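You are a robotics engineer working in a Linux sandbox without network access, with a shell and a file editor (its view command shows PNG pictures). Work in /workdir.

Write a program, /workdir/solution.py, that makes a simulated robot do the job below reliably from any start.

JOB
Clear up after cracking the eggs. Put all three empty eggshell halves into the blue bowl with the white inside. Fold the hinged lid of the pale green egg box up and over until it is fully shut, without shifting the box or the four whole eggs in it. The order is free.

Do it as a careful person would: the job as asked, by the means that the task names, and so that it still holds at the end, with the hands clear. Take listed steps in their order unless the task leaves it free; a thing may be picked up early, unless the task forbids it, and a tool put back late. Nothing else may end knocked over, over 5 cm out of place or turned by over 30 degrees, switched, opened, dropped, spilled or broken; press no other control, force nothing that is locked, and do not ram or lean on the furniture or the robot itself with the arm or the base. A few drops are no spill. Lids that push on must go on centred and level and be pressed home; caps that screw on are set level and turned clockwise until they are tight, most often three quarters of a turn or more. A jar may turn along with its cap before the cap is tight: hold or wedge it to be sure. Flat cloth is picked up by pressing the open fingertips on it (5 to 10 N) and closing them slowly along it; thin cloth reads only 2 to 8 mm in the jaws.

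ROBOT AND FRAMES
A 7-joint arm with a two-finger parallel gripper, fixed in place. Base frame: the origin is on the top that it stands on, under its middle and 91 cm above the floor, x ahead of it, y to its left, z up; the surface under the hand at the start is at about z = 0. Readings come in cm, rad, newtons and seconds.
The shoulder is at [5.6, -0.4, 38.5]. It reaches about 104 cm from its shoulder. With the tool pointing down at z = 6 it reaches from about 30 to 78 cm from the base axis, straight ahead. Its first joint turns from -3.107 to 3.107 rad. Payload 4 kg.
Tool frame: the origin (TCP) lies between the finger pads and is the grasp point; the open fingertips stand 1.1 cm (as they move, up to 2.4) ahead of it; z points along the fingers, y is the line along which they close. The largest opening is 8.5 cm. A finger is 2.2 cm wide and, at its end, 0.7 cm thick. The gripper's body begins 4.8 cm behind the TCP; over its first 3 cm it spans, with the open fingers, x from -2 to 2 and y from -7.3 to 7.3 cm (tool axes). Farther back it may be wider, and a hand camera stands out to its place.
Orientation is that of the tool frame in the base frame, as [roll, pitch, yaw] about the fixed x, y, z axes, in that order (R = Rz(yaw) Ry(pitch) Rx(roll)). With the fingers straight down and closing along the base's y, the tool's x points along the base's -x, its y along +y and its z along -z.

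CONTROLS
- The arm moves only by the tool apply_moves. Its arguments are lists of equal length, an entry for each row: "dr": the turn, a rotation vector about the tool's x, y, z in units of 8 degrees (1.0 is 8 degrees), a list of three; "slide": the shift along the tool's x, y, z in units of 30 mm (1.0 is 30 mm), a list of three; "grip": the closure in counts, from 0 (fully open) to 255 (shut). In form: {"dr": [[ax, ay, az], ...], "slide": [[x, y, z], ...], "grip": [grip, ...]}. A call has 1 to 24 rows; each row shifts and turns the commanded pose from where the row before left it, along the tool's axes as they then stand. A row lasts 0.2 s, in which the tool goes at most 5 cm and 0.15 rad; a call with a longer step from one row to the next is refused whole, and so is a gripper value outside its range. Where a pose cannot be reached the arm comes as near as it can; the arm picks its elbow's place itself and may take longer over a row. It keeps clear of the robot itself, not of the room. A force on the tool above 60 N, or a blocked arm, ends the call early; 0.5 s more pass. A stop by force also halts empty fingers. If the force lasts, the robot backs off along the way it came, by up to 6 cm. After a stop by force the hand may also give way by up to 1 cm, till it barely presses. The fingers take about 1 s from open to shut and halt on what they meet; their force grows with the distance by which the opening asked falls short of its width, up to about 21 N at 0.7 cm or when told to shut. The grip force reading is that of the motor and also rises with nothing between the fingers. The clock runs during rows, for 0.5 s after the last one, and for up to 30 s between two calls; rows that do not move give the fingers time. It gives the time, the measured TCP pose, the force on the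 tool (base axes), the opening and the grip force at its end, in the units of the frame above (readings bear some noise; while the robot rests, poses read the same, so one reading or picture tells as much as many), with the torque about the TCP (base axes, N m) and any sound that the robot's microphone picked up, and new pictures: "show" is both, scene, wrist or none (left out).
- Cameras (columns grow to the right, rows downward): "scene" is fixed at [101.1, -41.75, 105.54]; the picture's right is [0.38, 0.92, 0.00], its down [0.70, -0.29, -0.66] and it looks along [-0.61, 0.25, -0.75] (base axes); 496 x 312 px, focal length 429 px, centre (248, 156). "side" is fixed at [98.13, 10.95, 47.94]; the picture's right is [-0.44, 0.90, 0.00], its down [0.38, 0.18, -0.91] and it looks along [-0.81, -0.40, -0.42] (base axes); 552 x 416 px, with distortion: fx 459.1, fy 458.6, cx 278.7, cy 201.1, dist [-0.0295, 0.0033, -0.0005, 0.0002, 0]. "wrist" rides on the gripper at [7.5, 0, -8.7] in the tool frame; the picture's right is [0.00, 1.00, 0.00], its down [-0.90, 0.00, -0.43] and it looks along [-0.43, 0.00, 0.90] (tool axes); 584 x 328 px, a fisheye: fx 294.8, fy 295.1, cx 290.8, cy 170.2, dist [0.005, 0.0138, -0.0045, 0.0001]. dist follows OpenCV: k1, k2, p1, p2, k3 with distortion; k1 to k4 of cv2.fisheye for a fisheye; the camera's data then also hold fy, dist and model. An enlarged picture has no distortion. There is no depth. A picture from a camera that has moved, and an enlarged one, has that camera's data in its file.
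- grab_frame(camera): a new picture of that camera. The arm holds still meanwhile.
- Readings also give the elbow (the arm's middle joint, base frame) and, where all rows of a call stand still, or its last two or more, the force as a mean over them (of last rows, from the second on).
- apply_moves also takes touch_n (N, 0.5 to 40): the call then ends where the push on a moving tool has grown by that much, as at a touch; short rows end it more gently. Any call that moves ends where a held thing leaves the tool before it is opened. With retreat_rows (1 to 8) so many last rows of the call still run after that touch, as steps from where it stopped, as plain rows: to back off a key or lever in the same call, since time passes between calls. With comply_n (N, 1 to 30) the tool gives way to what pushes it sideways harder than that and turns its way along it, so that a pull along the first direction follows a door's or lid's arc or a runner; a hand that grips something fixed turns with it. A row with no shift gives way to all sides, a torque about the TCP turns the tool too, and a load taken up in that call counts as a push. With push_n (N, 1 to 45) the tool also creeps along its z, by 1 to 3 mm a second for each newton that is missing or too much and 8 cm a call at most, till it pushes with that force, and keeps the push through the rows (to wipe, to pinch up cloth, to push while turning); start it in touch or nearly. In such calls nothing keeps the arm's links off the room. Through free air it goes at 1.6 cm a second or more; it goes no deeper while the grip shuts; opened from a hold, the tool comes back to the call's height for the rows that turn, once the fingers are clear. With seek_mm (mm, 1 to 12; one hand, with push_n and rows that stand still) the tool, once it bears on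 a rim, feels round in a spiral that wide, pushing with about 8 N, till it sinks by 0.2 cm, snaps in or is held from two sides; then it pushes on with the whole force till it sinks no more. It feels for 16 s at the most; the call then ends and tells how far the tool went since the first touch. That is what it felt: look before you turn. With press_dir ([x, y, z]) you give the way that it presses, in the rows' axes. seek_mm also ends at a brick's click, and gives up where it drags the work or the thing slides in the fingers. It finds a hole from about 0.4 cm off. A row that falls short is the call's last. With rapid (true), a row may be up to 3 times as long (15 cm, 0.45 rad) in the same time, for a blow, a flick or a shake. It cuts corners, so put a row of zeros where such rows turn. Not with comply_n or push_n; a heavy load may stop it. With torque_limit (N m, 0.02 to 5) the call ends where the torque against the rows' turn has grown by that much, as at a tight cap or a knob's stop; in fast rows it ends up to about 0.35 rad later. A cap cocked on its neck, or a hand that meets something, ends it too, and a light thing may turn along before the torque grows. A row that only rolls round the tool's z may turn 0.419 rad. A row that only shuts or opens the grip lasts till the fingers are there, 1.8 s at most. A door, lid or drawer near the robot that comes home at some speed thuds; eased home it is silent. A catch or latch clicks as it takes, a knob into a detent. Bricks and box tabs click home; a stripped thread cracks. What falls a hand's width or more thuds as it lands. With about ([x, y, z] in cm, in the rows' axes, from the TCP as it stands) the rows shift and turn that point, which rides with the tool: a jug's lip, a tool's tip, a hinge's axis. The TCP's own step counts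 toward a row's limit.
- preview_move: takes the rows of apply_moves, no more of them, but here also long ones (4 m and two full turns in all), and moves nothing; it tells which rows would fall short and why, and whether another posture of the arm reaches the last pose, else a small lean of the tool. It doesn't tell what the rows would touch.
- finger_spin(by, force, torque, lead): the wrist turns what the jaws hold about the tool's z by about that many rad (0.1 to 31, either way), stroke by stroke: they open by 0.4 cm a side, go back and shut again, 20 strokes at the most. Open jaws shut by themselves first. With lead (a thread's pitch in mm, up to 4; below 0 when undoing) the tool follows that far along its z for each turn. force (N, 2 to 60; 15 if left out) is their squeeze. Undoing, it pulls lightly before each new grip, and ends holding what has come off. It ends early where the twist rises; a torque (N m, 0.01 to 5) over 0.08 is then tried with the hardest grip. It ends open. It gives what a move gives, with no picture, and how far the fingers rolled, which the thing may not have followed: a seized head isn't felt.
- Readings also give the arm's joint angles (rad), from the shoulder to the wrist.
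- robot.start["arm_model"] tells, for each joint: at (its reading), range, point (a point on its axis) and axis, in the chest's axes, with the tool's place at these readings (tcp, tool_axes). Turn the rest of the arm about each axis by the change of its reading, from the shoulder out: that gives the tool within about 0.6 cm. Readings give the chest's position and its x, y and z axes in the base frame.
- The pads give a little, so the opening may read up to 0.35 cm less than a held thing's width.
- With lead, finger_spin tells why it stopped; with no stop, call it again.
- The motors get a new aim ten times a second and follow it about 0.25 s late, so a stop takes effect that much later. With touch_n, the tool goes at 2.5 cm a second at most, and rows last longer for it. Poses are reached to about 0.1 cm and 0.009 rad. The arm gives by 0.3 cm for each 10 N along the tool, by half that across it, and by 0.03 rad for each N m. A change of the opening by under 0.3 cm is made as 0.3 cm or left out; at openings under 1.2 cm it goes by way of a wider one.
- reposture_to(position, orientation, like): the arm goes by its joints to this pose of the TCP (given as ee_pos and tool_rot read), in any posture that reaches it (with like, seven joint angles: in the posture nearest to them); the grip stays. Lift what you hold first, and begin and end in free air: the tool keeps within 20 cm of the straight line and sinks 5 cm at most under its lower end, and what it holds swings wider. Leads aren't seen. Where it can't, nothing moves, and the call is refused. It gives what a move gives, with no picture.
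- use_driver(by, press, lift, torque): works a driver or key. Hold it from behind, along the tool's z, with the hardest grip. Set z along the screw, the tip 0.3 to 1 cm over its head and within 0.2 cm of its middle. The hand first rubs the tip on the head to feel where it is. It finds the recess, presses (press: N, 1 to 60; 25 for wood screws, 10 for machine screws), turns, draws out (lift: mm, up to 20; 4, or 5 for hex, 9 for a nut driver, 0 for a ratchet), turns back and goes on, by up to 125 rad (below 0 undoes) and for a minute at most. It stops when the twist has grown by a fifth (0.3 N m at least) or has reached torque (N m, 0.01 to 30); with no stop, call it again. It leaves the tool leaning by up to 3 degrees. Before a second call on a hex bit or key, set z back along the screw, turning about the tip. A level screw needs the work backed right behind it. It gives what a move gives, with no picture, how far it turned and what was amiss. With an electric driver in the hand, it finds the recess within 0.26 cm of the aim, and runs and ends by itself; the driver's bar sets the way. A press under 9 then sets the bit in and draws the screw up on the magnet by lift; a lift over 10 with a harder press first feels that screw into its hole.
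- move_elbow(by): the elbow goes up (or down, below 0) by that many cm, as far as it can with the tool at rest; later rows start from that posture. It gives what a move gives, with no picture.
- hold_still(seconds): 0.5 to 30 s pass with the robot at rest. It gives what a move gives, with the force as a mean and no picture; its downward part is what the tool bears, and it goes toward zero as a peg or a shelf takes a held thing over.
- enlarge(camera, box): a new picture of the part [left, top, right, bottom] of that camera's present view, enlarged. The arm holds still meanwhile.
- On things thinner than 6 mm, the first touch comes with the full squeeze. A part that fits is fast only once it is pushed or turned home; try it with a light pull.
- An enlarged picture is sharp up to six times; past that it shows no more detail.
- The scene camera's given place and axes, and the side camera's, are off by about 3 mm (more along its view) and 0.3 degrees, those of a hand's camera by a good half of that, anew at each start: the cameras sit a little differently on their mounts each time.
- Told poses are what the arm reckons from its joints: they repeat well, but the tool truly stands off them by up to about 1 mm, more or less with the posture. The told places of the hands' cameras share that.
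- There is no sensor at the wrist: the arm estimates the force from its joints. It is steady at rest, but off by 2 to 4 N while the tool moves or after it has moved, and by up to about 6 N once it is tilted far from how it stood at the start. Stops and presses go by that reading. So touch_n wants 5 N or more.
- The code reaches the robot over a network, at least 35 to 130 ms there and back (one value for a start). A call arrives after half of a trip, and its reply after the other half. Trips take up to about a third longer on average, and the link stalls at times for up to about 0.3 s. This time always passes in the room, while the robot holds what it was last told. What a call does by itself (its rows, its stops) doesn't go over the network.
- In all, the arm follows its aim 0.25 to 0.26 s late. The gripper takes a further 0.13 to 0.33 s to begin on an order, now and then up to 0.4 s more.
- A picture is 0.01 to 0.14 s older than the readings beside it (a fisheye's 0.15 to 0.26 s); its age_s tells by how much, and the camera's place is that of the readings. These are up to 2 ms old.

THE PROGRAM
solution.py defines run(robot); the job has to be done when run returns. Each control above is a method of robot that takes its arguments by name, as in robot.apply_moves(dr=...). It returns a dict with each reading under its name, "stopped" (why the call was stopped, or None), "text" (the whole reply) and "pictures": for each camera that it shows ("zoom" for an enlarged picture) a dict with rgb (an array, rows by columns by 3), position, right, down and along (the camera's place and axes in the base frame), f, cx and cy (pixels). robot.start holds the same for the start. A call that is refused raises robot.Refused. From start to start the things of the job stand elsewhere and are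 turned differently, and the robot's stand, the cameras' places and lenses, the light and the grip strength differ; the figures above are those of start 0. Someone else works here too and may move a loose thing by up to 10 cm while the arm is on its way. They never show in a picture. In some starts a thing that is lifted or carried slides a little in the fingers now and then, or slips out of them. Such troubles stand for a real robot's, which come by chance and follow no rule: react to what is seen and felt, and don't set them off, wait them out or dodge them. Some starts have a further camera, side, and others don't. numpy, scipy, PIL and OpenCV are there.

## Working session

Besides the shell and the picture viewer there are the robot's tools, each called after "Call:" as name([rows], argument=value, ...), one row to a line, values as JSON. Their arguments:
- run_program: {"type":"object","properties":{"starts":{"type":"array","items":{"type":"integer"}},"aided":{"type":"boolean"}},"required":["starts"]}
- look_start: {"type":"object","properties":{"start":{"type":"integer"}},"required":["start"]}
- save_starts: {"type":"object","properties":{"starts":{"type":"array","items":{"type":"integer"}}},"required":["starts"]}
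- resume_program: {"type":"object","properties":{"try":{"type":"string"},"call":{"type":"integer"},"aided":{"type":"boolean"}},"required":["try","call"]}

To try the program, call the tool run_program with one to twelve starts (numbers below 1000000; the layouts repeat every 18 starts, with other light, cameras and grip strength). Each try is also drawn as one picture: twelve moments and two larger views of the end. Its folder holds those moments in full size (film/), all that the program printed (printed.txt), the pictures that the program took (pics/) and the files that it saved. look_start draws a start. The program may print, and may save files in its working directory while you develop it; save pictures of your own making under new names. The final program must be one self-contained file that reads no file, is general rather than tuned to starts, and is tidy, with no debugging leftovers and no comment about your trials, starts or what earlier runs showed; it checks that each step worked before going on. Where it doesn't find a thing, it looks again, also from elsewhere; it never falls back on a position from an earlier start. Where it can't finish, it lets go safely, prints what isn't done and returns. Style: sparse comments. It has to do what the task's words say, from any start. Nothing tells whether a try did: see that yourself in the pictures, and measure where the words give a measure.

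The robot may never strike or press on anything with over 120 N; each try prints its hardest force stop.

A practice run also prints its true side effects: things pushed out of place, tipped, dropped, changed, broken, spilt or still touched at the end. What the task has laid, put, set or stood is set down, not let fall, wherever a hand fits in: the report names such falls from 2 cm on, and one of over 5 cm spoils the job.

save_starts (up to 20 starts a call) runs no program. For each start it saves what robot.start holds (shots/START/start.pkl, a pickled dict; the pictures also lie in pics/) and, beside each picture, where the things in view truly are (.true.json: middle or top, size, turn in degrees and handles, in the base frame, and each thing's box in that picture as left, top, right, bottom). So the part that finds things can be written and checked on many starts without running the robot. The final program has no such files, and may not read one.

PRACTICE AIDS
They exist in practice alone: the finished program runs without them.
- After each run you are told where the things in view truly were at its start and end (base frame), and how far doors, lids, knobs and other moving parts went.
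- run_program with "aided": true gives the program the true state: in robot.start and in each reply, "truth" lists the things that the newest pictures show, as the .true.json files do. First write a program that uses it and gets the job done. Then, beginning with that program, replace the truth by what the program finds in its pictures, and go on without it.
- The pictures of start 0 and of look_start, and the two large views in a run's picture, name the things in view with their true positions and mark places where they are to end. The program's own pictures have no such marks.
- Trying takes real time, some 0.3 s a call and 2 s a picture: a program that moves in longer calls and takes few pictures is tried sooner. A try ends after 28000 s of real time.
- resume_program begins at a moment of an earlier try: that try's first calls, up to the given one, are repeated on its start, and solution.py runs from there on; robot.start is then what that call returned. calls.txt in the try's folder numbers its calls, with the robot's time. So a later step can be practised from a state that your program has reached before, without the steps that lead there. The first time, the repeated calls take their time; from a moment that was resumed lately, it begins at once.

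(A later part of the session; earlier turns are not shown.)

Call:
run_program(starts=[31500,31503,31506,31509,31512,31515], aided=false)

```text
start 31500: the program ran to its end; ended at 546 s after 382 calls; force stops 0; side effects: none; picture: runs/031_start31500/film.png
truly, at the start (base frame, cm): egg shell middle [53.5, -3.0, 3.7], turned 89.0 degrees; egg bowl middle [21.1, -23.4, 3.4], turned 89.0 degrees; egg shell middle [17.5, -12.2, 1.3], turned 98.0 degrees; egg shell middle [34.7, -11.6, 1.4], turned -18.0 degrees; egg box lid middle [39.8, -24.0, 4.1], turned to 150.0 degrees (shut 0.0, open 150.0); cane syrup bottle flip lid middle [20.4, -42.0, 17.1], turned to -0.0 degrees (shut 0.0, open 150.0); cane syrup bottle middle [20.5, -42.0, 8.3], turned -100.0 degrees; measuring jug middle [34.0, -45.0, 7.3], turned 20.0 degrees; kitchen roll middle [24.0, -59.0, 11.5], turned 180.0 degrees; lid middle [49.0, -60.0, 9.5], turned -170.0 degrees; dial middle [52.0, -42.0, 4.8], turned to 0.0 degrees (shut 0.0, open 355.0); egg middle [48.5, -29.1, 3.2], turned 144.0 degrees; egg middle [48.5, -24.0, 3.1], turned -95.0 degrees; kitchen timer middle [52.0, -42.0, 1.7], turned -150.0 degrees
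truly, at the end (base frame, cm): egg shell middle [20.7, -21.0, 2.3], turned 9.0 degrees; egg bowl middle [21.1, -23.4, 3.4], turned 89.0 degrees; egg shell middle [19.2, -24.5, 2.2], turned -143.0 degrees; egg shell middle [23.4, -23.9, 2.2], turned 168.0 degrees; egg box lid middle [51.0, -24.0, 5.9], turned to -0.0 degrees (shut 0.0, open 150.0); waffle iron lid middle [55.0, 21.5, 19.5], turned to 122.0 degrees (shut 0.0, open 122.0); dishcloth middle [49.8, 10.1, 2.8], its own corners [[57.8, 17.1, 2.5], [42.8, 17.8, 2.5], [42.4, 17.2, 3.1], [57.5, 16.9, 3.1]], 53% lying open; paper towel middle [32.9, 23.3, 0.0], its own corners [[38.5, 38.2, 0.0], [23.7, 36.2, 0.0], [27.3, 8.5, 0.0], [42.2, 10.5, 0.0]], 100% lying open; batter ladle middle [20.3, 23.5, 3.0], turned -90.0 degrees; cutting board middle [51.5, 3.8, 1.1], turned 178.0 degrees
truly, parts that move: egg box lid turns from 0 (shut) to 150 (open) degrees: 150 at the start, -0 to 150 on the way, -0 at the end; cane syrup bottle flip lid turns from 0 (shut) to 150 (open) degrees: -0 at the start, -0 to -0 on the way, -0 at the end; dial turns from 0 (shut) to 355 (open) degrees: 0 at the start, 0 to 0 on the way, 0 at the end; waffle iron lid turns from 0 (shut) to 122 (open) degrees: 122 at the start, 122 to 122 on the way, 122 at the end
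The shells are in the bowl and the egg box is shut.

start 31503: the program ran to its end; ended at 464 s after 384 calls; force stops 0; side effects: none; picture: runs/031_start31503/film.png
truly, at the start (base frame, cm): egg shell middle [43.8, -4.4, 3.7], turned -118.0 degrees; egg bowl middle [15.1, -23.3, 3.4], turned -137.0 degrees; egg shell middle [17.6, 3.5, 1.3], turned 4.0 degrees; egg shell middle [16.1, -5.3, 1.4], turned -83.0 degrees; egg box lid middle [39.8, -24.0, 4.1], turned to 150.0 degrees (shut 0.0, open 150.0); cane syrup bottle flip lid middle [20.4, -42.0, 17.1], turned to -0.0 degrees (shut 0.0, open 150.0); cane syrup bottle middle [20.5, -42.0, 8.3], turned -100.0 degrees; measuring jug middle [34.0, -45.0, 7.3], turned 20.0 degrees; kitchen roll middle [24.0, -59.0, 11.5], turned 180.0 degrees; egg middle [48.5, -29.1, 3.2], turned 144.0 degrees; dial middle [52.0, -42.0, 4.8], turned to 0.0 degrees (shut 0.0, open 355.0); egg middle [48.5, -24.0, 3.1], turned -95.0 degrees; lid middle [49.0, -60.0, 9.5], turned -170.0 degrees; kitchen timer middle [52.0, -42.0, 1.7], turned -150.0 degrees; egg middle [53.4, -29.1, 3.1], turned 85.0 degrees; egg box middle [51.0, -24.0, 1.7], turned 90.0 degrees
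truly, at the end (base frame, cm): egg shell middle [14.3, -21.1, 2.3], turned 165.0 degrees; egg bowl middle [15.1, -23.3, 3.4], turned -137.0 degrees; egg shell middle [13.6, -25.0, 2.2], turned 51.0 degrees; egg shell middle [17.5, -23.4, 2.2], turned 111.0 degrees; egg box lid middle [51.0, -24.0, 5.9], turned to -0.0 degrees (shut 0.0, open 150.0); waffle iron lid middle [55.0, 21.5, 19.5], turned to 122.0 degrees (shut 0.0, open 122.0); dishcloth middle [49.8, 10.1, 2.8], its own corners [[57.8, 17.1, 2.5], [42.8, 17.8, 2.5], [42.4, 17.2, 3.1], [57.5, 16.9, 3.1]], 53% lying open; paper towel middle [32.9, 23.3, 0.0], its own corners [[38.5, 38.2, 0.0], [23.7, 36.2, 0.0], [27.3, 8.5, 0.0], [42.2, 10.5, 0.0]], 100% lying open; cutting board middle [51.5, 3.8, 1.1], turned 178.0 degrees; batter ladle middle [20.3, 23.5, 3.0], turned -90.0 degrees
truly, parts that move: egg box lid turns from 0 (shut) to 150 (open) degrees: 150 at the start, -0 to 150 on the way, -0 at the end; cane syrup bottle flip lid turns from 0 (shut) to 150 (open) degrees: -0 at the start, -0 to -0 on the way, -0 at the end; dial turns from 0 (shut) to 355 (open) degrees: 0 at the start, 0 to 0 on the way, 0 at the end; waffle iron lid turns from 0 (shut) to 122 (open) degrees: 122 at the start, 122 to 122 on the way, 122 at the end
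The shells are in the bowl and the egg box is shut.

start 31506: the program ran to its end; ended at 484 s after 382 calls; force stops 0; side effects: none; picture: runs/031_start31506/film.png
truly, at the start (base frame, cm): egg shell middle [42.2, -7.0, 3.7], turned -100.0 degrees; egg bowl middle [11.4, -25.0, 3.4], turned -164.0 degrees; egg shell middle [16.8, -3.9, 1.3], turned -161.0 degrees; egg shell middle [17.6, 5.2, 1.4], turned -60.0 degrees; egg box lid middle [34.8, -24.0, 4.1], turned to 150.0 degrees (shut 0.0, open 150.0); cane syrup bottle flip lid middle [15.4, -42.0, 17.1], turned to -0.0 degrees (shut 0.0, open 150.0); cane syrup bottle middle [15.5, -42.0, 8.3], turned -100.0 degrees; kitchen roll middle [19.0, -59.0, 11.5], turned 180.0 degrees; measuring jug middle [29.0, -45.0, 7.3], turned 20.0 degrees
truly, at the end (base frame, cm): egg shell middle [11.4, -22.7, 2.3], turned -171.0 degrees; egg bowl middle [11.4, -25.0, 3.4], turned -164.0 degrees; egg shell middle [9.9, -26.1, 2.1], turned -114.0 degrees; egg shell middle [13.7, -26.2, 2.3], turned 57.0 degrees; egg box lid middle [46.0, -24.0, 5.9], turned to -0.0 degrees (shut 0.0, open 150.0); waffle iron lid middle [50.0, 21.5, 19.5], turned to 122.0 degrees (shut 0.0, open 122.0); dishcloth middle [44.8, 10.1, 2.8], its own corners [[52.8, 17.1, 2.5], [37.8, 17.8, 2.5], [37.4, 17.2, 3.1], [52.5, 16.9, 3.1]], 53% lying open; cutting board middle [46.5, 3.8, 1.1], turned 178.0 degrees; paper towel middle [27.9, 23.3, 0.0], its own corners [[33.5, 38.2, 0.0], [18.7, 36.2, 0.0], [22.3, 8.5, 0.0], [37.2, 10.5, 0.0]], 100% lying open; batter ladle middle [15.3, 23.5, 3.0], turned -90.0 degrees
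truly, parts that move: egg box lid turns from 0 (shut) to 150 (open) degrees: 150 at the start, -0 to 150 on the way, -0 at the end; cane syrup bottle flip lid turns from 0 (shut) to 150 (open) degrees: -0 at the start, -0 to -0 on the way, -0 at the end; dial turns from 0 (shut) to 355 (open) degrees: 0 at the start, 0 to 0 on the way, 0 at the end; waffle iron lid turns from 0 (shut) to 122 (open) degrees: 122 at the start, 122 to 122 on the way, 122 at the end
The shells are in the bowl and the egg box is shut.

start 31509: the program ran to its end; ended at 456 s after 383 calls; force stops 0; side effects: none; picture: runs/031_start31509/film.png
truly, at the start (base frame, cm): egg shell middle [48.9, -7.7, 3.7], turned -43.0 degrees; egg bowl middle [13.1, -23.6, 3.4], turned 115.0 degrees; egg shell middle [29.7, -17.4, 1.3], turned -82.0 degrees; egg shell middle [26.4, -24.6, 1.4], turned -2.0 degrees; egg box lid middle [34.8, -29.0, 4.1], turned to 150.0 degrees (shut 0.0, open 150.0); cane syrup bottle flip lid middle [15.4, -47.0, 17.1], turned to -0.0 degrees (shut 0.0, open 150.0); cane syrup bottle middle [15.5, -47.0, 8.3], turned -100.0 degrees; measuring jug middle [29.0, -50.0, 7.3], turned 20.0 degrees; kitchen roll middle [19.0, -64.0, 11.5], turned 180.0 degrees; lid middle [44.0, -65.0, 9.5], turned -170.0 degrees; dial middle [47.0, -47.0, 4.8], turned to 0.0 degrees (shut 0.0, open 355.0); egg middle [43.5, -34.1, 3.2], turned 144.0 degrees; kitchen timer middle [47.0, -47.0, 1.7], turned -150.0 degrees; baking powder tin middle [44.0, -65.0, 5.0], turned -170.0 degrees; egg middle [43.5, -29.0, 3.1], turned -95.0 degrees; egg middle [48.4, -34.1, 3.1], turned 85.0 degrees
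truly, at the end (base frame, cm): egg shell middle [12.6, -21.7, 2.3], turned -132.0 degrees; egg bowl middle [13.1, -23.7, 3.4], turned 115.0 degrees; egg shell middle [15.4, -24.3, 2.1], turned 113.0 degrees; egg shell middle [11.3, -25.4, 2.3], turned 76.0 degrees; egg box lid middle [46.0, -29.0, 5.9], turned to -0.0 degrees (shut 0.0, open 150.0); waffle iron lid middle [50.0, 16.5, 19.5], turned to 122.0 degrees (shut 0.0, open 122.0); dishcloth middle [44.8, 5.1, 2.8], its own corners [[52.8, 12.1, 2.5], [37.8, 12.8, 2.5], [37.4, 12.2, 3.1], [52.5, 11.9, 3.1]], 53% lying open; paper towel middle [27.9, 18.3, 0.0], its own corners [[33.5, 33.2, 0.0], [18.7, 31.2, 0.0], [22.3, 3.5, 0.0], [37.2, 5.5, 0.0]], 100% lying open; cutting board middle [46.5, -1.2, 1.1], turned 178.0 degrees; batter ladle middle [15.3, 18.5, 3.0], turned -90.0 degrees; waffle iron middle [50.0, 39.5, 4.7], turned 180.0 degrees
truly, parts that move: egg box lid turns from 0 (shut) to 150 (open) degrees: 150 at the start, -0 to 150 on the way, -0 at the end; cane syrup bottle flip lid turns from 0 (shut) to 150 (open) degrees: -0 at the start, -0 to -0 on the way, -0 at the end; dial turns from 0 (shut) to 355 (open) degrees: 0 at the start, 0 to 0 on the way, 0 at the end; waffle iron lid turns from 0 (shut) to 122 (open) degrees: 122 at the start, 122 to 122 on the way, 122 at the end
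The shells are in the bowl and the egg box is shut.

start 31512: the program ran to its end; ended at 463 s after 383 calls; force stops 0; side effects: none; picture: runs/031_start31512/film.png
truly, at the start (base frame, cm): egg shell middle [46.6, -5.4, 3.7], turned 139.0 degrees; egg bowl middle [15.3, -21.5, 3.4], turned -11.0 degrees; egg shell middle [26.4, 5.1, 1.3], turned -100.0 degrees; egg shell middle [34.3, 4.1, 1.4], turned 76.0 degrees; egg box lid middle [39.8, -24.0, 4.1], turned to 150.0 degrees (shut 0.0, open 150.0); cane syrup bottle flip lid middle [20.4, -42.0, 17.1], turned to -0.0 degrees (shut 0.0, open 150.0); measuring jug middle [34.0, -45.0, 7.3], turned 20.0 degrees; egg middle [48.5, -29.1, 3.2], turned 144.0 degrees; egg middle [48.5, -24.0, 3.1], turned -95.0 degrees; cane syrup bottle middle [20.5, -42.0, 8.3], turned -100.0 degrees; dial middle [52.0, -42.0, 4.8], turned to 0.0 degrees (shut 0.0, open 355.0); egg middle [53.4, -29.1, 3.1], turned 85.0 degrees; egg middle [53.5, -24.0, 3.2], turned -155.0 degrees; egg box middle [51.0, -24.0, 1.7], turned 90.0 degrees; kitchen timer middle [52.0, -42.0, 1.7], turned -150.0 degrees; kitchen roll middle [24.0, -59.0, 11.5], turned 180.0 degrees
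truly, at the end (base frame, cm): egg shell middle [14.4, -19.6, 2.3], turned 35.0 degrees; egg bowl middle [15.3, -21.6, 3.4], turned -10.0 degrees; egg shell middle [14.1, -23.4, 2.2], turned 7.0 degrees; egg shell middle [17.9, -22.0, 2.2], turned -38.0 degrees; egg box lid middle [51.0, -24.0, 5.9], turned to -0.0 degrees (shut 0.0, open 150.0); waffle iron lid middle [55.0, 21.5, 19.5], turned to 122.0 degrees (shut 0.0, open 122.0); dishcloth middle [49.8, 10.1, 2.8], its own corners [[57.8, 17.1, 2.5], [42.8, 17.8, 2.5], [42.4, 17.2, 3.1], [57.5, 16.9, 3.1]], 53% lying open; paper towel middle [32.9, 23.3, 0.0], its own corners [[38.5, 38.2, 0.0], [23.7, 36.2, 0.0], [27.3, 8.5, 0.0], [42.2, 10.5, 0.0]], 100% lying open; cutting board middle [51.5, 3.8, 1.1], turned 178.0 degrees; batter ladle middle [20.3, 23.5, 3.0], turned -90.0 degrees
truly, parts that move: egg box lid turns from 0 (shut) to 150 (open) degrees: 150 at the start, -0 to 150 on the way, -0 at the end; cane syrup bottle flip lid turns from 0 (shut) to 150 (open) degrees: -0 at the start, -0 to -0 on the way, -0 at the end; dial turns from 0 (shut) to 355 (open) degrees: 0 at the start, 0 to 0 on the way, 0 at the end; waffle iron lid turns from 0 (shut) to 122 (open) degrees: 122 at the start, 122 to 122 on the way, 122 at the end
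The shells are in the bowl and the egg box is shut.

start 31515: the program ran to its end; ended at 476 s after 383 calls; force stops 0; side effects: none; picture: runs/031_start31515/film.png
truly, at the start (base frame, cm): egg shell middle [48.3, -8.8, 3.7], turned 93.0 degrees; egg bowl middle [17.0, -32.0, 3.4], turned 180.0 degrees; egg shell middle [13.7, -10.9, 1.3], turned 109.0 degrees; egg shell middle [30.2, -18.4, 1.4], turned 138.0 degrees; egg box lid middle [34.8, -29.0, 4.1], turned to 150.0 degrees (shut 0.0, open 150.0); waffle iron lid middle [50.0, 16.5, 19.5], turned to 122.0 degrees (shut 0.0, open 122.0); dishcloth middle [44.8, 5.1, 2.8], its own corners [[52.8, 12.1, 2.5], [37.8, 12.8, 2.5], [37.4, 12.2, 3.1], [52.5, 11.9, 3.1]], 53% lying open; cutting board middle [46.5, -1.2, 1.1], turned 178.0 degrees; waffle iron cord middle [64.3, 2.4, 0.5]
truly, at the end (base frame, cm): egg shell middle [17.2, -29.8, 2.3], turned -7.0 degrees; egg bowl middle [17.0, -32.0, 3.4], turned -180.0 degrees; egg shell middle [14.8, -32.5, 2.1], turned 172.0 degrees; egg shell middle [18.9, -33.7, 2.2], turned -30.0 degrees; egg box lid middle [46.0, -29.0, 5.9], turned to -0.0 degrees (shut 0.0, open 150.0); cane syrup bottle flip lid middle [15.4, -47.0, 17.1], turned to -0.0 degrees (shut 0.0, open 150.0); cane syrup bottle middle [15.5, -47.0, 8.3], turned -100.0 degrees
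truly, parts that move: egg box lid turns from 0 (shut) to 150 (open) degrees: 150 at the start, -0 to 150 on the way, -0 at the end; waffle iron lid turns from 0 (shut) to 122 (open) degrees: 122 at the start, 122 to 122 on the way, 122 at the end; cane syrup bottle flip lid turns from 0 (shut) to 150 (open) degrees: -0 at the start, -0 to -0 on the way, -0 at the end; dial turns from 0 (shut) to 355 (open) degrees: 0 at the start, 0 to 0 on the way, 0 at the end
The shells are in the bowl and the egg box is shut.
```

View /workdir/runs/031_start31509/film.png

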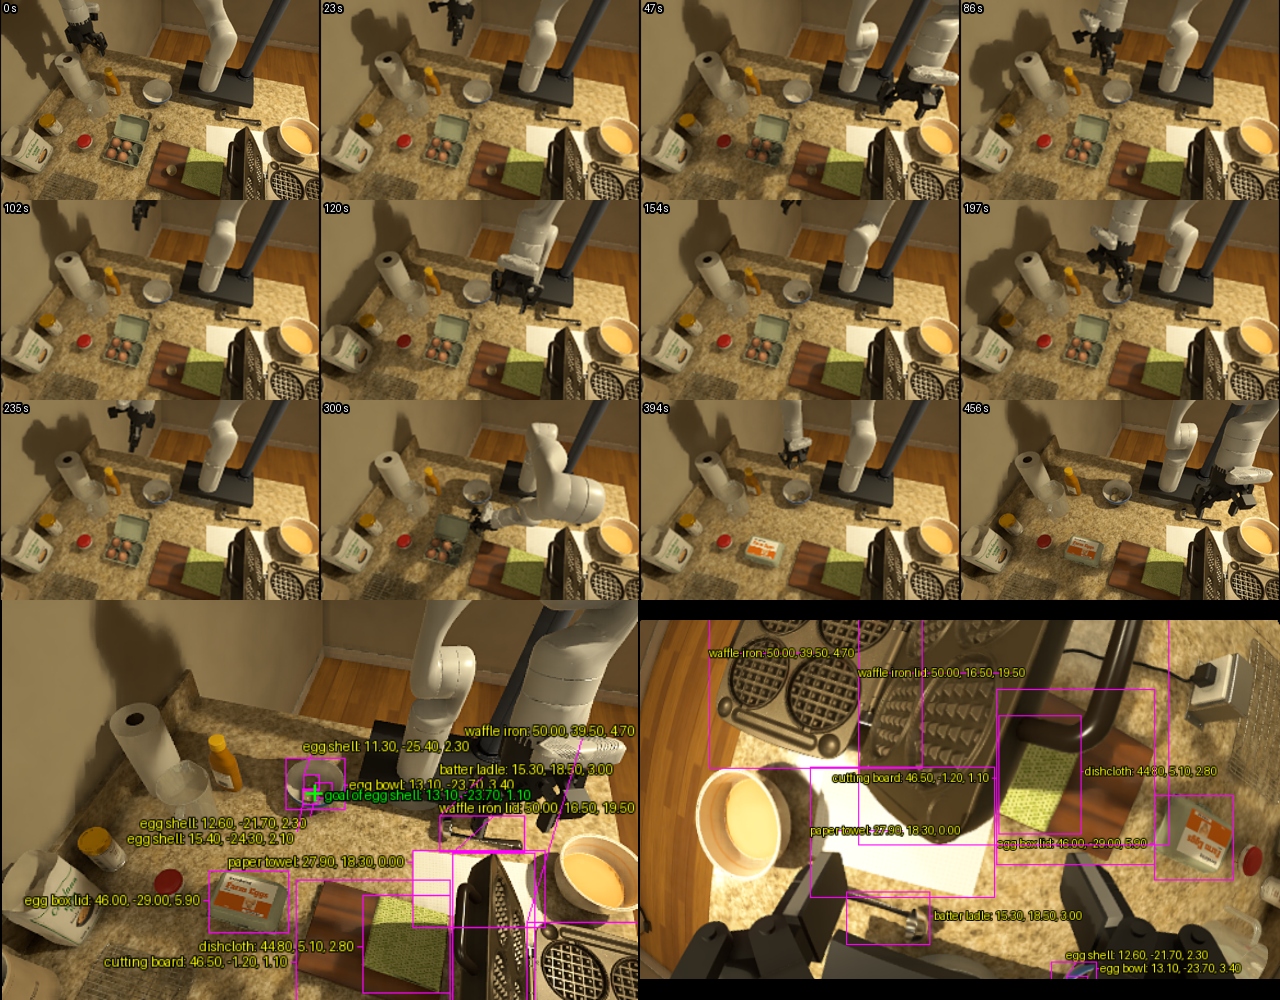

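```bash
cd /workdir && cat runs/031_*/printed.txt
```

```text
The shells are in the bowl and the egg box is shut.
The shells are in the bowl and the egg box is shut.
The shells are in the bowl and the egg box is shut.
The shells are in the bowl and the egg box is shut.
The shells are in the bowl and the egg box is shut.
The shells are in the bowl and the egg box is shut.
```

Call:
run_program(starts=[45001,45004,45007,45010,45013,45016], aided=false)

```text
start 45001: the program ran to its end; ended at 502 s after 382 calls; force stops 0; side effects: egg shell was pushed out of place; picture: runs/032_start45001/film.png
truly, at the start (base frame, cm): egg shell middle [46.3, -9.3, 3.7], turned 160.0 degrees; egg bowl middle [22.0, -32.0, 3.4], turned 180.0 degrees; egg shell middle [20.9, -16.3, 1.3], turned -81.0 degrees; egg shell middle [23.0, -8.4, 1.4], turned -8.0 degrees; egg box lid middle [39.8, -29.0, 4.1], turned to 150.0 degrees (shut 0.0, open 150.0); waffle iron lid middle [55.0, 16.5, 19.5], turned to 122.0 degrees (shut 0.0, open 122.0); cutting board middle [51.5, -1.2, 1.1], turned 178.0 degrees; dishcloth middle [49.8, 5.1, 2.8], its own corners [[57.8, 12.1, 2.5], [42.8, 12.8, 2.5], [42.4, 12.2, 3.1], [57.5, 11.9, 3.1]], 53% lying open; egg middle [53.5, -29.0, 3.2], turned -155.0 degrees; egg middle [48.5, -29.0, 3.1], turned -95.0 degrees; waffle iron plug middle [76.5, -19.7, 6.2], turned 180.0 degrees; egg box middle [51.0, -29.0, 1.7], turned 90.0 degrees; waffle iron cord middle [69.3, 2.4, 0.5]; egg middle [53.4, -34.1, 3.1], turned 85.0 degrees; egg middle [48.5, -34.1, 3.2], turned 144.0 degrees; dial middle [52.0, -47.0, 4.8], turned to 0.0 degrees (shut 0.0, open 355.0)
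truly, at the end (base frame, cm): egg shell middle [24.2, -32.4, 2.3], turned -163.0 degrees; egg bowl middle [22.2, -32.3, 3.4], turned 177.0 degrees; egg shell middle [21.2, -34.3, 2.1], turned 6.0 degrees; egg box lid middle [51.0, -29.0, 5.9], turned to -0.0 degrees (shut 0.0, open 150.0); waffle iron lid middle [55.0, 16.5, 19.5], turned to 122.0 degrees (shut 0.0, open 122.0); dishcloth middle [49.8, 5.1, 2.8], its own corners [[57.8, 12.1, 2.5], [42.8, 12.8, 2.5], [42.4, 12.2, 3.1], [57.5, 11.9, 3.1]], 53% lying open; paper towel middle [32.9, 18.3, 0.0], its own corners [[38.5, 33.2, 0.0], [23.7, 31.2, 0.0], [27.3, 3.5, 0.0], [42.2, 5.5, 0.0]], 100% lying open; batter ladle middle [20.3, 18.5, 3.0], turned -90.0 degrees; cutting board middle [51.5, -1.2, 1.1], turned 178.0 degrees
truly, parts that move: egg box lid turns from 0 (shut) to 150 (open) degrees: 150 at the start, -0 to 150 on the way, -0 at the end; waffle iron lid turns from 0 (shut) to 122 (open) degrees: 122 at the start, 122 to 122 on the way, 122 at the end; dial turns from 0 (shut) to 355 (open) degrees: 0 at the start, 0 to 0 on the way, 0 at the end; cane syrup bottle flip lid turns from 0 (shut) to 150 (open) degrees: -0 at the start, -0 to -0 on the way, -0 at the end
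The shells are in the bowl and the egg box is shut.

start 45004: the program ran to its end; ended at 502 s after 382 calls; force stops 0; side effects: none; picture: runs/032_start45004/film.png
truly, at the start (base frame, cm): egg shell middle [36.7, -31.3, 3.7], turned -46.0 degrees; egg bowl middle [4.6, -32.6, 3.4], turned -48.0 degrees; egg shell middle [22.0, -18.8, 1.3], turned 52.0 degrees; egg shell middle [31.9, -16.5, 1.4], turned 61.0 degrees; egg box lid middle [14.7, -41.6, 4.1], turned to 150.0 degrees (shut 0.0, open 150.0); waffle iron lid middle [57.6, -20.2, 19.5], turned to 122.0 degrees (shut 0.0, open 122.0); cutting board middle [42.6, -30.2, 1.1], turned 133.0 degrees; egg middle [20.9, -47.8, 3.1], turned -140.0 degrees; dishcloth middle [45.9, -24.5, 2.8], its own corners [[56.5, -25.2, 2.5], [46.4, -14.1, 2.5], [45.7, -14.3, 3.1], [56.1, -25.2, 3.1]], 53% lying open; egg middle [24.4, -51.3, 3.2], turned 160.0 degrees; egg box middle [22.6, -49.5, 1.7], turned 45.0 degrees; egg middle [17.3, -51.3, 3.2], turned 99.0 degrees; egg middle [20.8, -54.8, 3.1], turned 40.0 degrees; waffle iron plug middle [47.2, -61.0, 6.2], turned 135.0 degrees
truly, at the end (base frame, cm): egg shell middle [4.4, -30.1, 2.3], turned -79.0 degrees; egg bowl middle [4.5, -32.6, 3.4], turned -48.0 degrees; egg shell middle [6.4, -34.0, 2.1], turned -105.0 degrees; egg shell middle [2.4, -33.6, 2.2], turned 179.0 degrees; egg box lid middle [22.6, -49.5, 5.9], turned to -0.0 degrees (shut 0.0, open 150.0); batter ladle middle [34.5, 5.8, 3.0], turned -135.0 degrees; batter bowl middle [55.4, 17.9, 4.5], turned 135.0 degrees; paper towel middle [43.3, -3.2, 0.0], its own corners [[57.8, 3.3, 0.0], [45.9, 12.4, 0.0], [28.8, -9.8, 0.0], [40.8, -18.9, 0.0]],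 100% lying open; waffle iron lid middle [57.6, -20.2, 19.5], turned to 122.0 degrees (shut 0.0, open 122.0)
truly, parts that move: egg box lid turns from 0 (shut) to 150 (open) degrees: 150 at the start, -0 to 150 on the way, -0 at the end; waffle iron lid turns from 0 (shut) to 122 (open) degrees: 122 at the start, 122 to 122 on the way, 122 at the end; cane syrup bottle flip lid turns from 0 (shut) to 150 (open) degrees: -0 at the start, -0 to -0 on the way, -0 at the end; dial turns from 0 (shut) to 355 (open) degrees: 0 at the start, 0 to 0 on the way, 0 at the end
The shells are in the bowl and the egg box is shut.

start 45007: the program ran to its end; ended at 483 s after 381 calls; force stops 0; side effects: none; picture: runs/032_start45007/film.png
truly, at the start (base frame, cm): egg shell middle [34.1, -44.9, 3.7], turned 49.0 degrees; egg bowl middle [0.0, -33.4, 3.4], turned -42.0 degrees; egg shell middle [5.4, -22.7, 1.3], turned -41.0 degrees; egg shell middle [18.1, -25.9, 1.4], turned 70.0 degrees; egg box lid middle [11.2, -45.2, 4.1], turned to 150.0 degrees (shut 0.0, open 150.0); waffle iron lid middle [54.1, -23.7, 19.5], turned to 122.0 degrees (shut 0.0, open 122.0); dishcloth middle [42.3, -28.1, 2.8], its own corners [[53.0, -28.8, 2.5], [42.8, -17.6, 2.5], [42.2, -17.8, 3.1], [52.6, -28.7, 3.1]], 53% lying open; cutting board middle [39.1, -33.7, 1.1], turned 133.0 degrees; waffle iron cord middle [54.2, -43.7, 0.5]; waffle iron plug middle [43.7, -64.5, 6.2], turned 135.0 degrees; egg middle [20.9, -54.8, 3.2], turned 160.0 degrees; egg middle [17.3, -51.3, 3.1], turned -140.0 degrees; paper towel middle [39.8, -6.8, 0.0], its own corners [[54.2, -0.2, 0.0], [42.3, 8.9, 0.0], [25.3, -13.3, 0.0], [37.2, -22.4, 0.0]], 100% lying open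; egg box middle [19.1, -53.0, 1.7], turned 45.0 degrees
truly, at the end (base frame, cm): egg shell middle [1.4, -31.5, 2.3], turned 41.0 degrees; egg bowl middle [0.0, -33.4, 3.4], turned -42.0 degrees; egg shell middle [-2.1, -33.0, 2.2], turned 61.0 degrees; egg shell middle [1.2, -35.7, 2.2], turned -93.0 degrees; egg box lid middle [19.1, -53.1, 5.9], turned to -0.0 degrees (shut 0.0, open 150.0); batter bowl middle [51.8, 14.4, 4.5], turned 135.0 degrees; batter ladle middle [31.0, 2.3, 3.0], turned -135.0 degrees; paper towel middle [39.8, -6.8, 0.0], its own corners [[54.2, -0.2, 0.0], [42.3, 8.9, 0.0], [25.3, -13.3, 0.0], [37.2, -22.4, 0.0]], 100% lying open; waffle iron lid middle [54.1, -23.7, 19.5], turned to 122.0 degrees (shut 0.0, open 122.0)
truly, parts that move: egg box lid turns from 0 (shut) to 150 (open) degrees: 150 at the start, -0 to 150 on the way, -0 at the end; waffle iron lid turns from 0 (shut) to 122 (open) degrees: 122 at the start, 122 to 122 on the way, 122 at the end; cane syrup bottle flip lid turns from 0 (shut) to 150 (open) degrees: -0 at the start, -0 to -0 on the way, -0 at the end; dial turns from 0 (shut) to 355 (open) degrees: 0 at the start, 0 to 0 on the way, 0 at the end
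The shells are in the bowl and the egg box is shut.

start 45010: the program ran to its end; ended at 504 s after 383 calls; force stops 0; side effects: none; picture: runs/032_start45010/film.png
truly, at the start (base frame, cm): egg shell middle [44.4, -5.4, 3.7], turned -100.0 degrees; egg bowl middle [22.0, -32.0, 3.4], turned 180.0 degrees; egg shell middle [16.0, 0.8, 1.3], turned -136.0 degrees; egg shell middle [24.2, -17.7, 1.4], turned 132.0 degrees; egg box lid middle [39.9, -29.0, 4.1], turned to 150.0 degrees (shut 0.0, open 150.0); cane syrup bottle flip lid middle [20.5, -47.0, 17.1], turned to -0.0 degrees (shut 0.0, open 150.0); measuring jug middle [34.0, -50.0, 7.3], turned 20.0 degrees; cane syrup bottle middle [20.5, -47.0, 8.3], turned -100.0 degrees; kitchen roll middle [24.0, -64.0, 11.5], turned 180.0 degrees; dial middle [52.0, -47.0, 4.8], turned to 0.0 degrees (shut 0.0, open 355.0); egg middle [48.5, -34.1, 3.2], turned 144.0 degrees; egg middle [48.5, -29.0, 3.1], turned -95.0 degrees; lid middle [49.0, -65.0, 9.5], turned -170.0 degrees; kitchen timer middle [52.0, -47.0, 1.7], turned -150.0 degrees; egg middle [53.5, -34.0, 3.1], turned 85.0 degrees; egg middle [53.5, -29.0, 3.2], turned -155.0 degrees
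truly, at the end (base frame, cm): egg shell middle [22.1, -29.7, 2.3], turned -180.0 degrees; egg bowl middle [22.0, -32.1, 3.4], turned 179.0 degrees; egg shell middle [20.1, -33.4, 2.2], turned -84.0 degrees; egg shell middle [24.1, -33.8, 2.3], turned -113.0 degrees; egg box lid middle [51.0, -29.0, 5.9], turned to -0.0 degrees (shut 0.0, open 150.0); waffle iron lid middle [55.0, 16.5, 19.5], turned to 122.0 degrees (shut 0.0, open 122.0); dishcloth middle [49.8, 5.1, 2.8], its own corners [[57.8, 12.1, 2.5], [42.8, 12.8, 2.5], [42.4, 12.2, 3.1], [57.5, 11.9, 3.1]], 53% lying open; paper towel middle [32.9, 18.3, 0.0], its own corners [[38.5, 33.2, 0.0], [23.6, 31.2, 0.0], [27.3, 3.5, 0.0], [42.2, 5.5, 0.0]], 100% lying open; batter ladle middle [20.3, 18.5, 3.0], turned -90.0 degrees; cutting board middle [51.5, -1.2, 1.1], turned 178.0 degrees
truly, parts that move: egg box lid turns from 0 (shut) to 150 (open) degrees: 150 at the start, -0 to 150 on the way, -0 at the end; cane syrup bottle flip lid turns from 0 (shut) to 150 (open) degrees: -0 at the start, -0 to -0 on the way, -0 at the end; dial turns from 0 (shut) to 355 (open) degrees: 0 at the start, 0 to 0 on the way, 0 at the end; waffle iron lid turns from 0 (shut) to 122 (open) degrees: 122 at the start, 122 to 122 on the way, 122 at the end
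The shells are in the bowl and the egg box is shut.

start 45013: the program ran to its end; ended at 484 s after 382 calls; force stops 0; side effects: none; picture: runs/032_start45013/film.png
truly, at the start (base frame, cm): egg shell middle [41.4, -12.5, 3.7], turned 31.0 degrees; egg bowl middle [16.7, -26.9, 3.4], turned 70.0 degrees; egg shell middle [16.5, -11.1, 1.3], turned 18.0 degrees; egg shell middle [26.4, -5.8, 1.4], turned -172.0 degrees; egg box lid middle [34.8, -29.0, 4.1], turned to 150.0 degrees (shut 0.0, open 150.0); waffle iron lid middle [50.0, 16.5, 19.5], turned to 122.0 degrees (shut 0.0, open 122.0); dishcloth middle [44.8, 5.1, 2.8], its own corners [[52.8, 12.1, 2.5], [37.8, 12.8, 2.5], [37.4, 12.2, 3.1], [52.5, 11.9, 3.1]], 53% lying open; cutting board middle [46.5, -1.2, 1.1], turned 178.0 degrees; waffle iron cord middle [64.3, 2.4, 0.5]; waffle iron plug middle [71.5, -19.7, 6.2], turned 180.0 degrees; egg middle [48.5, -29.0, 3.2], turned -155.0 degrees; egg middle [43.5, -29.0, 3.1], turned -95.0 degrees; egg box middle [46.0, -29.0, 1.7], turned 90.0 degrees; egg middle [48.4, -34.1, 3.1], turned 85.0 degrees; egg middle [43.5, -34.1, 3.2], turned 144.0 degrees; paper towel middle [27.9, 18.3, 0.0], its own corners [[33.5, 33.2, 0.0], [18.7, 31.2, 0.0], [22.3, 3.5, 0.0], [37.2, 5.5, 0.0]], 100% lying open
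truly, at the end (base frame, cm): egg shell middle [16.3, -24.5, 2.3], turned -12.0 degrees; egg bowl middle [16.7, -27.0, 3.4], turned 71.0 degrees; egg shell middle [15.2, -28.4, 2.1], turned 108.0 degrees; egg shell middle [19.0, -27.6, 2.2], turned 44.0 degrees; egg box lid middle [46.0, -29.0, 5.9], turned to -0.0 degrees (shut 0.0, open 150.0); waffle iron lid middle [50.1, 16.4, 19.5], turned to 122.0 degrees (shut 0.0, open 122.0); dishcloth middle [44.8, 5.1, 2.8], its own corners [[52.8, 12.1, 2.5], [37.8, 12.8, 2.5], [37.4, 12.2, 3.1], [52.5, 11.9, 3.1]], 53% lying open; paper towel middle [27.9, 18.3, 0.0], its own corners [[33.5, 33.2, 0.0], [18.7, 31.2, 0.0], [22.3, 3.5, 0.0], [37.2, 5.5, 0.0]], 100% lying open; cutting board middle [46.5, -1.2, 1.1], turned 178.0 degrees; batter ladle middle [15.3, 18.5, 3.0], turned -90.0 degrees; waffle iron middle [49.9, 39.5, 4.7], turned -180.0 degrees
truly, parts that move: egg box lid turns from 0 (shut) to 150 (open) degrees: 150 at the start, -0 to 150 on the way, -0 at the end; waffle iron lid turns from 0 (shut) to 122 (open) degrees: 122 at the start, 122 to 122 on the way, 122 at the end; cane syrup bottle flip lid turns from 0 (shut) to 150 (open) degrees: -0 at the start, -0 to -0 on the way, -0 at the end; dial turns from 0 (shut) to 355 (open) degrees: 0 at the start, 0 to 0 on the way, 0 at the end
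The shells are in the bowl and the egg box is shut.

start 45016: the program ran to its end; ended at 495 s after 381 calls; force stops 0; side effects: none; picture: runs/032_start45016/film.png
truly, at the start (base frame, cm): egg shell middle [51.3, -7.7, 3.7], turned -83.0 degrees; egg bowl middle [27.2, -24.4, 3.4], turned -111.0 degrees; egg shell middle [36.9, -10.9, 1.3], turned 22.0 degrees; egg shell middle [23.9, -2.9, 1.4], turned 150.0 degrees; egg box lid middle [39.8, -24.0, 4.1], turned to 150.0 degrees (shut 0.0, open 150.0); egg middle [53.5, -24.0, 3.2], turned -155.0 degrees; egg middle [48.5, -24.0, 3.1], turned -95.0 degrees; egg box middle [51.0, -24.0, 1.7], turned 90.0 degrees; egg middle [53.4, -29.1, 3.1], turned 85.0 degrees; egg middle [48.5, -29.1, 3.2], turned 144.0 degrees; waffle iron plug middle [76.5, -14.7, 6.2], turned 180.0 degrees; cutting board middle [51.5, 3.8, 1.1], turned 178.0 degrees; waffle iron lid middle [55.0, 21.5, 19.5], turned to 122.0 degrees (shut 0.0, open 122.0); dishcloth middle [49.8, 10.1, 2.8], its own corners [[57.8, 17.1, 2.5], [42.8, 17.8, 2.5], [42.4, 17.2, 3.1], [57.5, 16.9, 3.1]], 53% lying open; dial middle [52.0, -42.0, 4.8], turned to 0.0 degrees (shut 0.0, open 355.0); waffle iron cord middle [69.3, 7.4, 0.5]
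truly, at the end (base frame, cm): egg shell middle [25.9, -22.8, 2.3], turned -118.0 degrees; egg bowl middle [27.2, -24.5, 3.4], turned -112.0 degrees; egg shell middle [26.3, -27.0, 2.2], turned 126.0 degrees; egg shell middle [29.4, -24.5, 2.3], turned -17.0 degrees; egg box lid middle [51.0, -24.0, 5.9], turned to -0.0 degrees (shut 0.0, open 150.0); waffle iron lid middle [55.0, 21.5, 19.5], turned to 122.0 degrees (shut 0.0, open 122.0); dishcloth middle [49.8, 10.1, 2.8], its own corners [[57.8, 17.1, 2.5], [42.8, 17.8, 2.5], [42.4, 17.2, 3.1], [57.5, 16.9, 3.1]], 53% lying open; paper towel middle [32.9, 23.3, 0.0], its own corners [[38.5, 38.2, 0.0], [23.7, 36.2, 0.0], [27.3, 8.5, 0.0], [42.2, 10.5, 0.0]], 100% lying open; cutting board middle [51.5, 3.8, 1.1], turned 178.0 degrees; batter ladle middle [20.3, 23.5, 3.0], turned -90.0 degrees
truly, parts that move: egg box lid turns from 0 (shut) to 150 (open) degrees: 150 at the start, -0 to 150 on the way, -0 at the end; waffle iron lid turns from 0 (shut) to 122 (open) degrees: 122 at the start, 122 to 122 on the way, 122 at the end; dial turns from 0 (shut) to 355 (open) degrees: 0 at the start, 0 to 0 on the way, 0 at the end; cane syrup bottle flip lid turns from 0 (shut) to 150 (open) degrees: -0 at the start, -0 to -0 on the way, -0 at the end
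The shells are in the bowl and the egg box is shut.
```

View /workdir/runs/032_start45001/film.png

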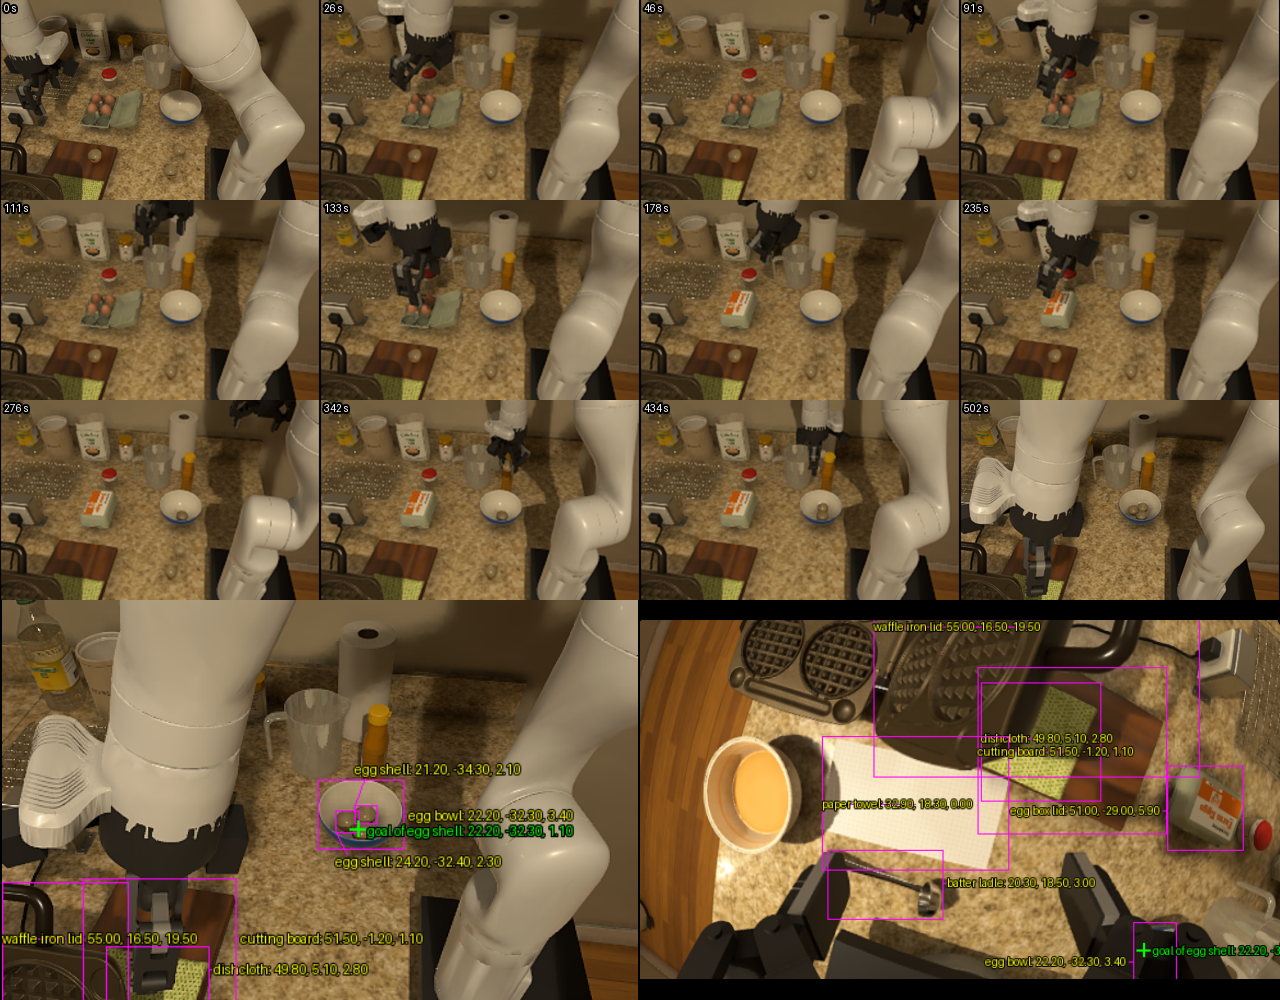

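```bash
cd /workdir && cat dev/mk.sh dev/s9_debug.py; grep -v -E "enlarge|grab_frame|hold_still" runs/032_start45001/calls.txt | cut -c1-200 | tail -120 | head -40
```

```text
#!/bin/sh
cd /workdir; cat dev/s1_vision.py dev/s2_plan.py dev/s3_job.py > solution.py
[ "$1" = final ] || cat dev/s9_debug.py $1 >> solution.py
python3 -m pyflakes solution.py 2>/dev/null; python3 -m py_compile solution.py; wc -l solution.py


# DEV ONLY
import time as _time, json as _json
np.set_printoptions(precision=2, suppress=True, linewidth=220)
_log = open("log.txt", "w")
def _say(*a):
    print(*a, file=_log, flush=True)
def _short(x):
    if isinstance(x, Ring): return f"R{x.middle}{x.score:.2f}"
    if isinstance(x, Shell): return f"Sh{x.middle}{x.height:.2f}{x.dome[:2]}"
    if isinstance(x, Pose): return f"P{x.place}z{x.axes[:,2]}"
    if isinstance(x, Box): return f"B{np.array(x)}"
    if isinstance(x, Scene): return f"S box {_short(x.box)} bowl {x.bowl} loose {_short(x.loose)} binned {_short(x.binned)}"
    if isinstance(x, (list, tuple)): return "[" + " ".join(_short(y) for y in x) + "]"
    if isinstance(x, (float, np.floating)): return f"{x:.2f}"
    return str(x)
def _wrap(f, name):
    def g(*a, **k):
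        r = f(*a, **k); _say("  =", name, _short(r)); return r
    return g
for _n in ("mount_error", "fit_box", "lid_gap", "find_bowl", "find_posts", "find_shells", "plan_grasp", "plan_set_down", "plan_lid"):
    globals()[_n] = _wrap(globals()[_n], _n)
Job.survey = _wrap(Job.survey, "SCENE")
Job.inspect = _wrap(Job.inspect, "inspect")
class _Robot:
    def __init__(s, r): s.r, s.start, s.Refused, s.n, s.known = r, r.start, r.Refused, 0, []
    def __getattr__(s, name):
        def g(**k):
            try: o = getattr(s.r, name)(**k)
            except s.Refused as e:
                _say("REFUSED", name, e); print("REFUSED", name, e); raise
            s.n += 1
            if name in ("grab_frame", "enlarge"):
                if name == "grab_frame": _say(s.n, "PIC")
                if "truth" in o and name == "grab_frame":
                    _say("  T", _json.dumps([{q: t[q] for q in ("name", "centre", "tilt", "yaw", "now", "pivot", "axis", "foot_top_z") if q in t} for t in o["truth"] if t["name"].startswith("egg ")]))
            elif name != "hold_still":
                extra = [l for l in o["text"].split("\n") if not l.startswith(("clock", "ee_pos", "tool_rot", "ft_", "gripper_", "joint a", "elbow", "chest", "joints allow", "mean force"))]
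                _say(s.n, name[:5], len(k.get("dr", [])), k.get("touch_n", ""), "t", o["clock"], o["ee_pos"], "F", o["ft_force"], "w", o["gripper_width"], o["gripper_force"], "q", np.array(o["joint angles"]), "|", o["stopped"] or "", [e[:150] for e in extra if e] or "")
            now = [(t["name"], np.array(t["centre"]), t.get("tilt", t.get("now"))) for t in o.get("truth", []) if t["name"].startswith("egg ")]
            for nm, c, tl in now:
                if not any(a == nm and np.abs(b - c).max() < 0.25 for a, b, _ in s.known): _say("    ~", nm, c, tl)
            s.known = now + [k for k in s.known if not any(k[0] == a and np.abs(k[1] - b).max() < 3 for a, b, _ in now)][:20]
            return o
        return g
_run = run
def run(robot):
    _run(_Robot(robot))
1 2.5 s apply_moves
2 12.1 s reposture_to
3 12.9 s apply_moves
4 15.4 s reposture_to
10 20.6 s reposture_to
16 25.7 s reposture_to
22 30.9 s reposture_to
28 36.0 s reposture_to
34 41.2 s reposture_to
40 46.3 s reposture_to
46 51.4 s reposture_to
52 85.0 s reposture_to
56 88.0 s reposture_to
60 91.0 s reposture_to
64 93.9 s reposture_to
68 96.9 s reposture_to
72 100.5 s reposture_to
76 103.7 s reposture_to
80 107.3 s reposture_to
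84 111.4 s reposture_to
88 115.8 s reposture_to
92 119.3 s reposture_to
96 122.1 s reposture_to
100 125.0 s reposture_to
104 128.0 s reposture_to
108 131.5 s reposture_to
112 135.7 s reposture_to
113 137.7 s apply_moves
114 145.3 s reposture_to
115 146.9 s apply_moves
119 153.8 s apply_moves
120 159.9 s apply_moves
121 165.7 s apply_moves
122 168.5 s apply_moves
123 170.6 s apply_moves
124 177.7 s reposture_to
125 179.7 s apply_moves
126 182.6 s reposture_to
132 185.8 s reposture_to
138 189.1 s reposture_to
```

```bash
cd /workdir && sed -i 's/if t\["name"\].startswith("egg ")\]$/if t["name"].startswith(("egg ", "waffle iron")) and "centre" in t]/; s/np.abs(b - c).max() < 0.25/np.abs(b - c).max() < 0.09/' dev/s9_debug.py && grep -n "startswith" dev/s9_debug.py | cut -c1-220 && dev/mk.sh
```

```text
37:                    _say("  T", _json.dumps([{q: t[q] for q in ("name", "centre", "tilt", "yaw", "now", "pivot", "axis", "foot_top_z") if q in t} for t in o["truth"] if t["name"].startswith("egg ")]))
39:                extra = [l for l in o["text"].split("\n") if not l.startswith(("clock", "ee_pos", "tool_rot", "ft_", "gripper_", "joint a", "elbow", "chest", "joints allow", "mean force"))]
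41:            now = [(t["name"], np.array(t["centre"]), t.get("tilt", t.get("now"))) for t in o.get("truth", []) if t["name"].startswith(("egg ", "waffle iron")) and "centre" in t]
972 solution.py
```

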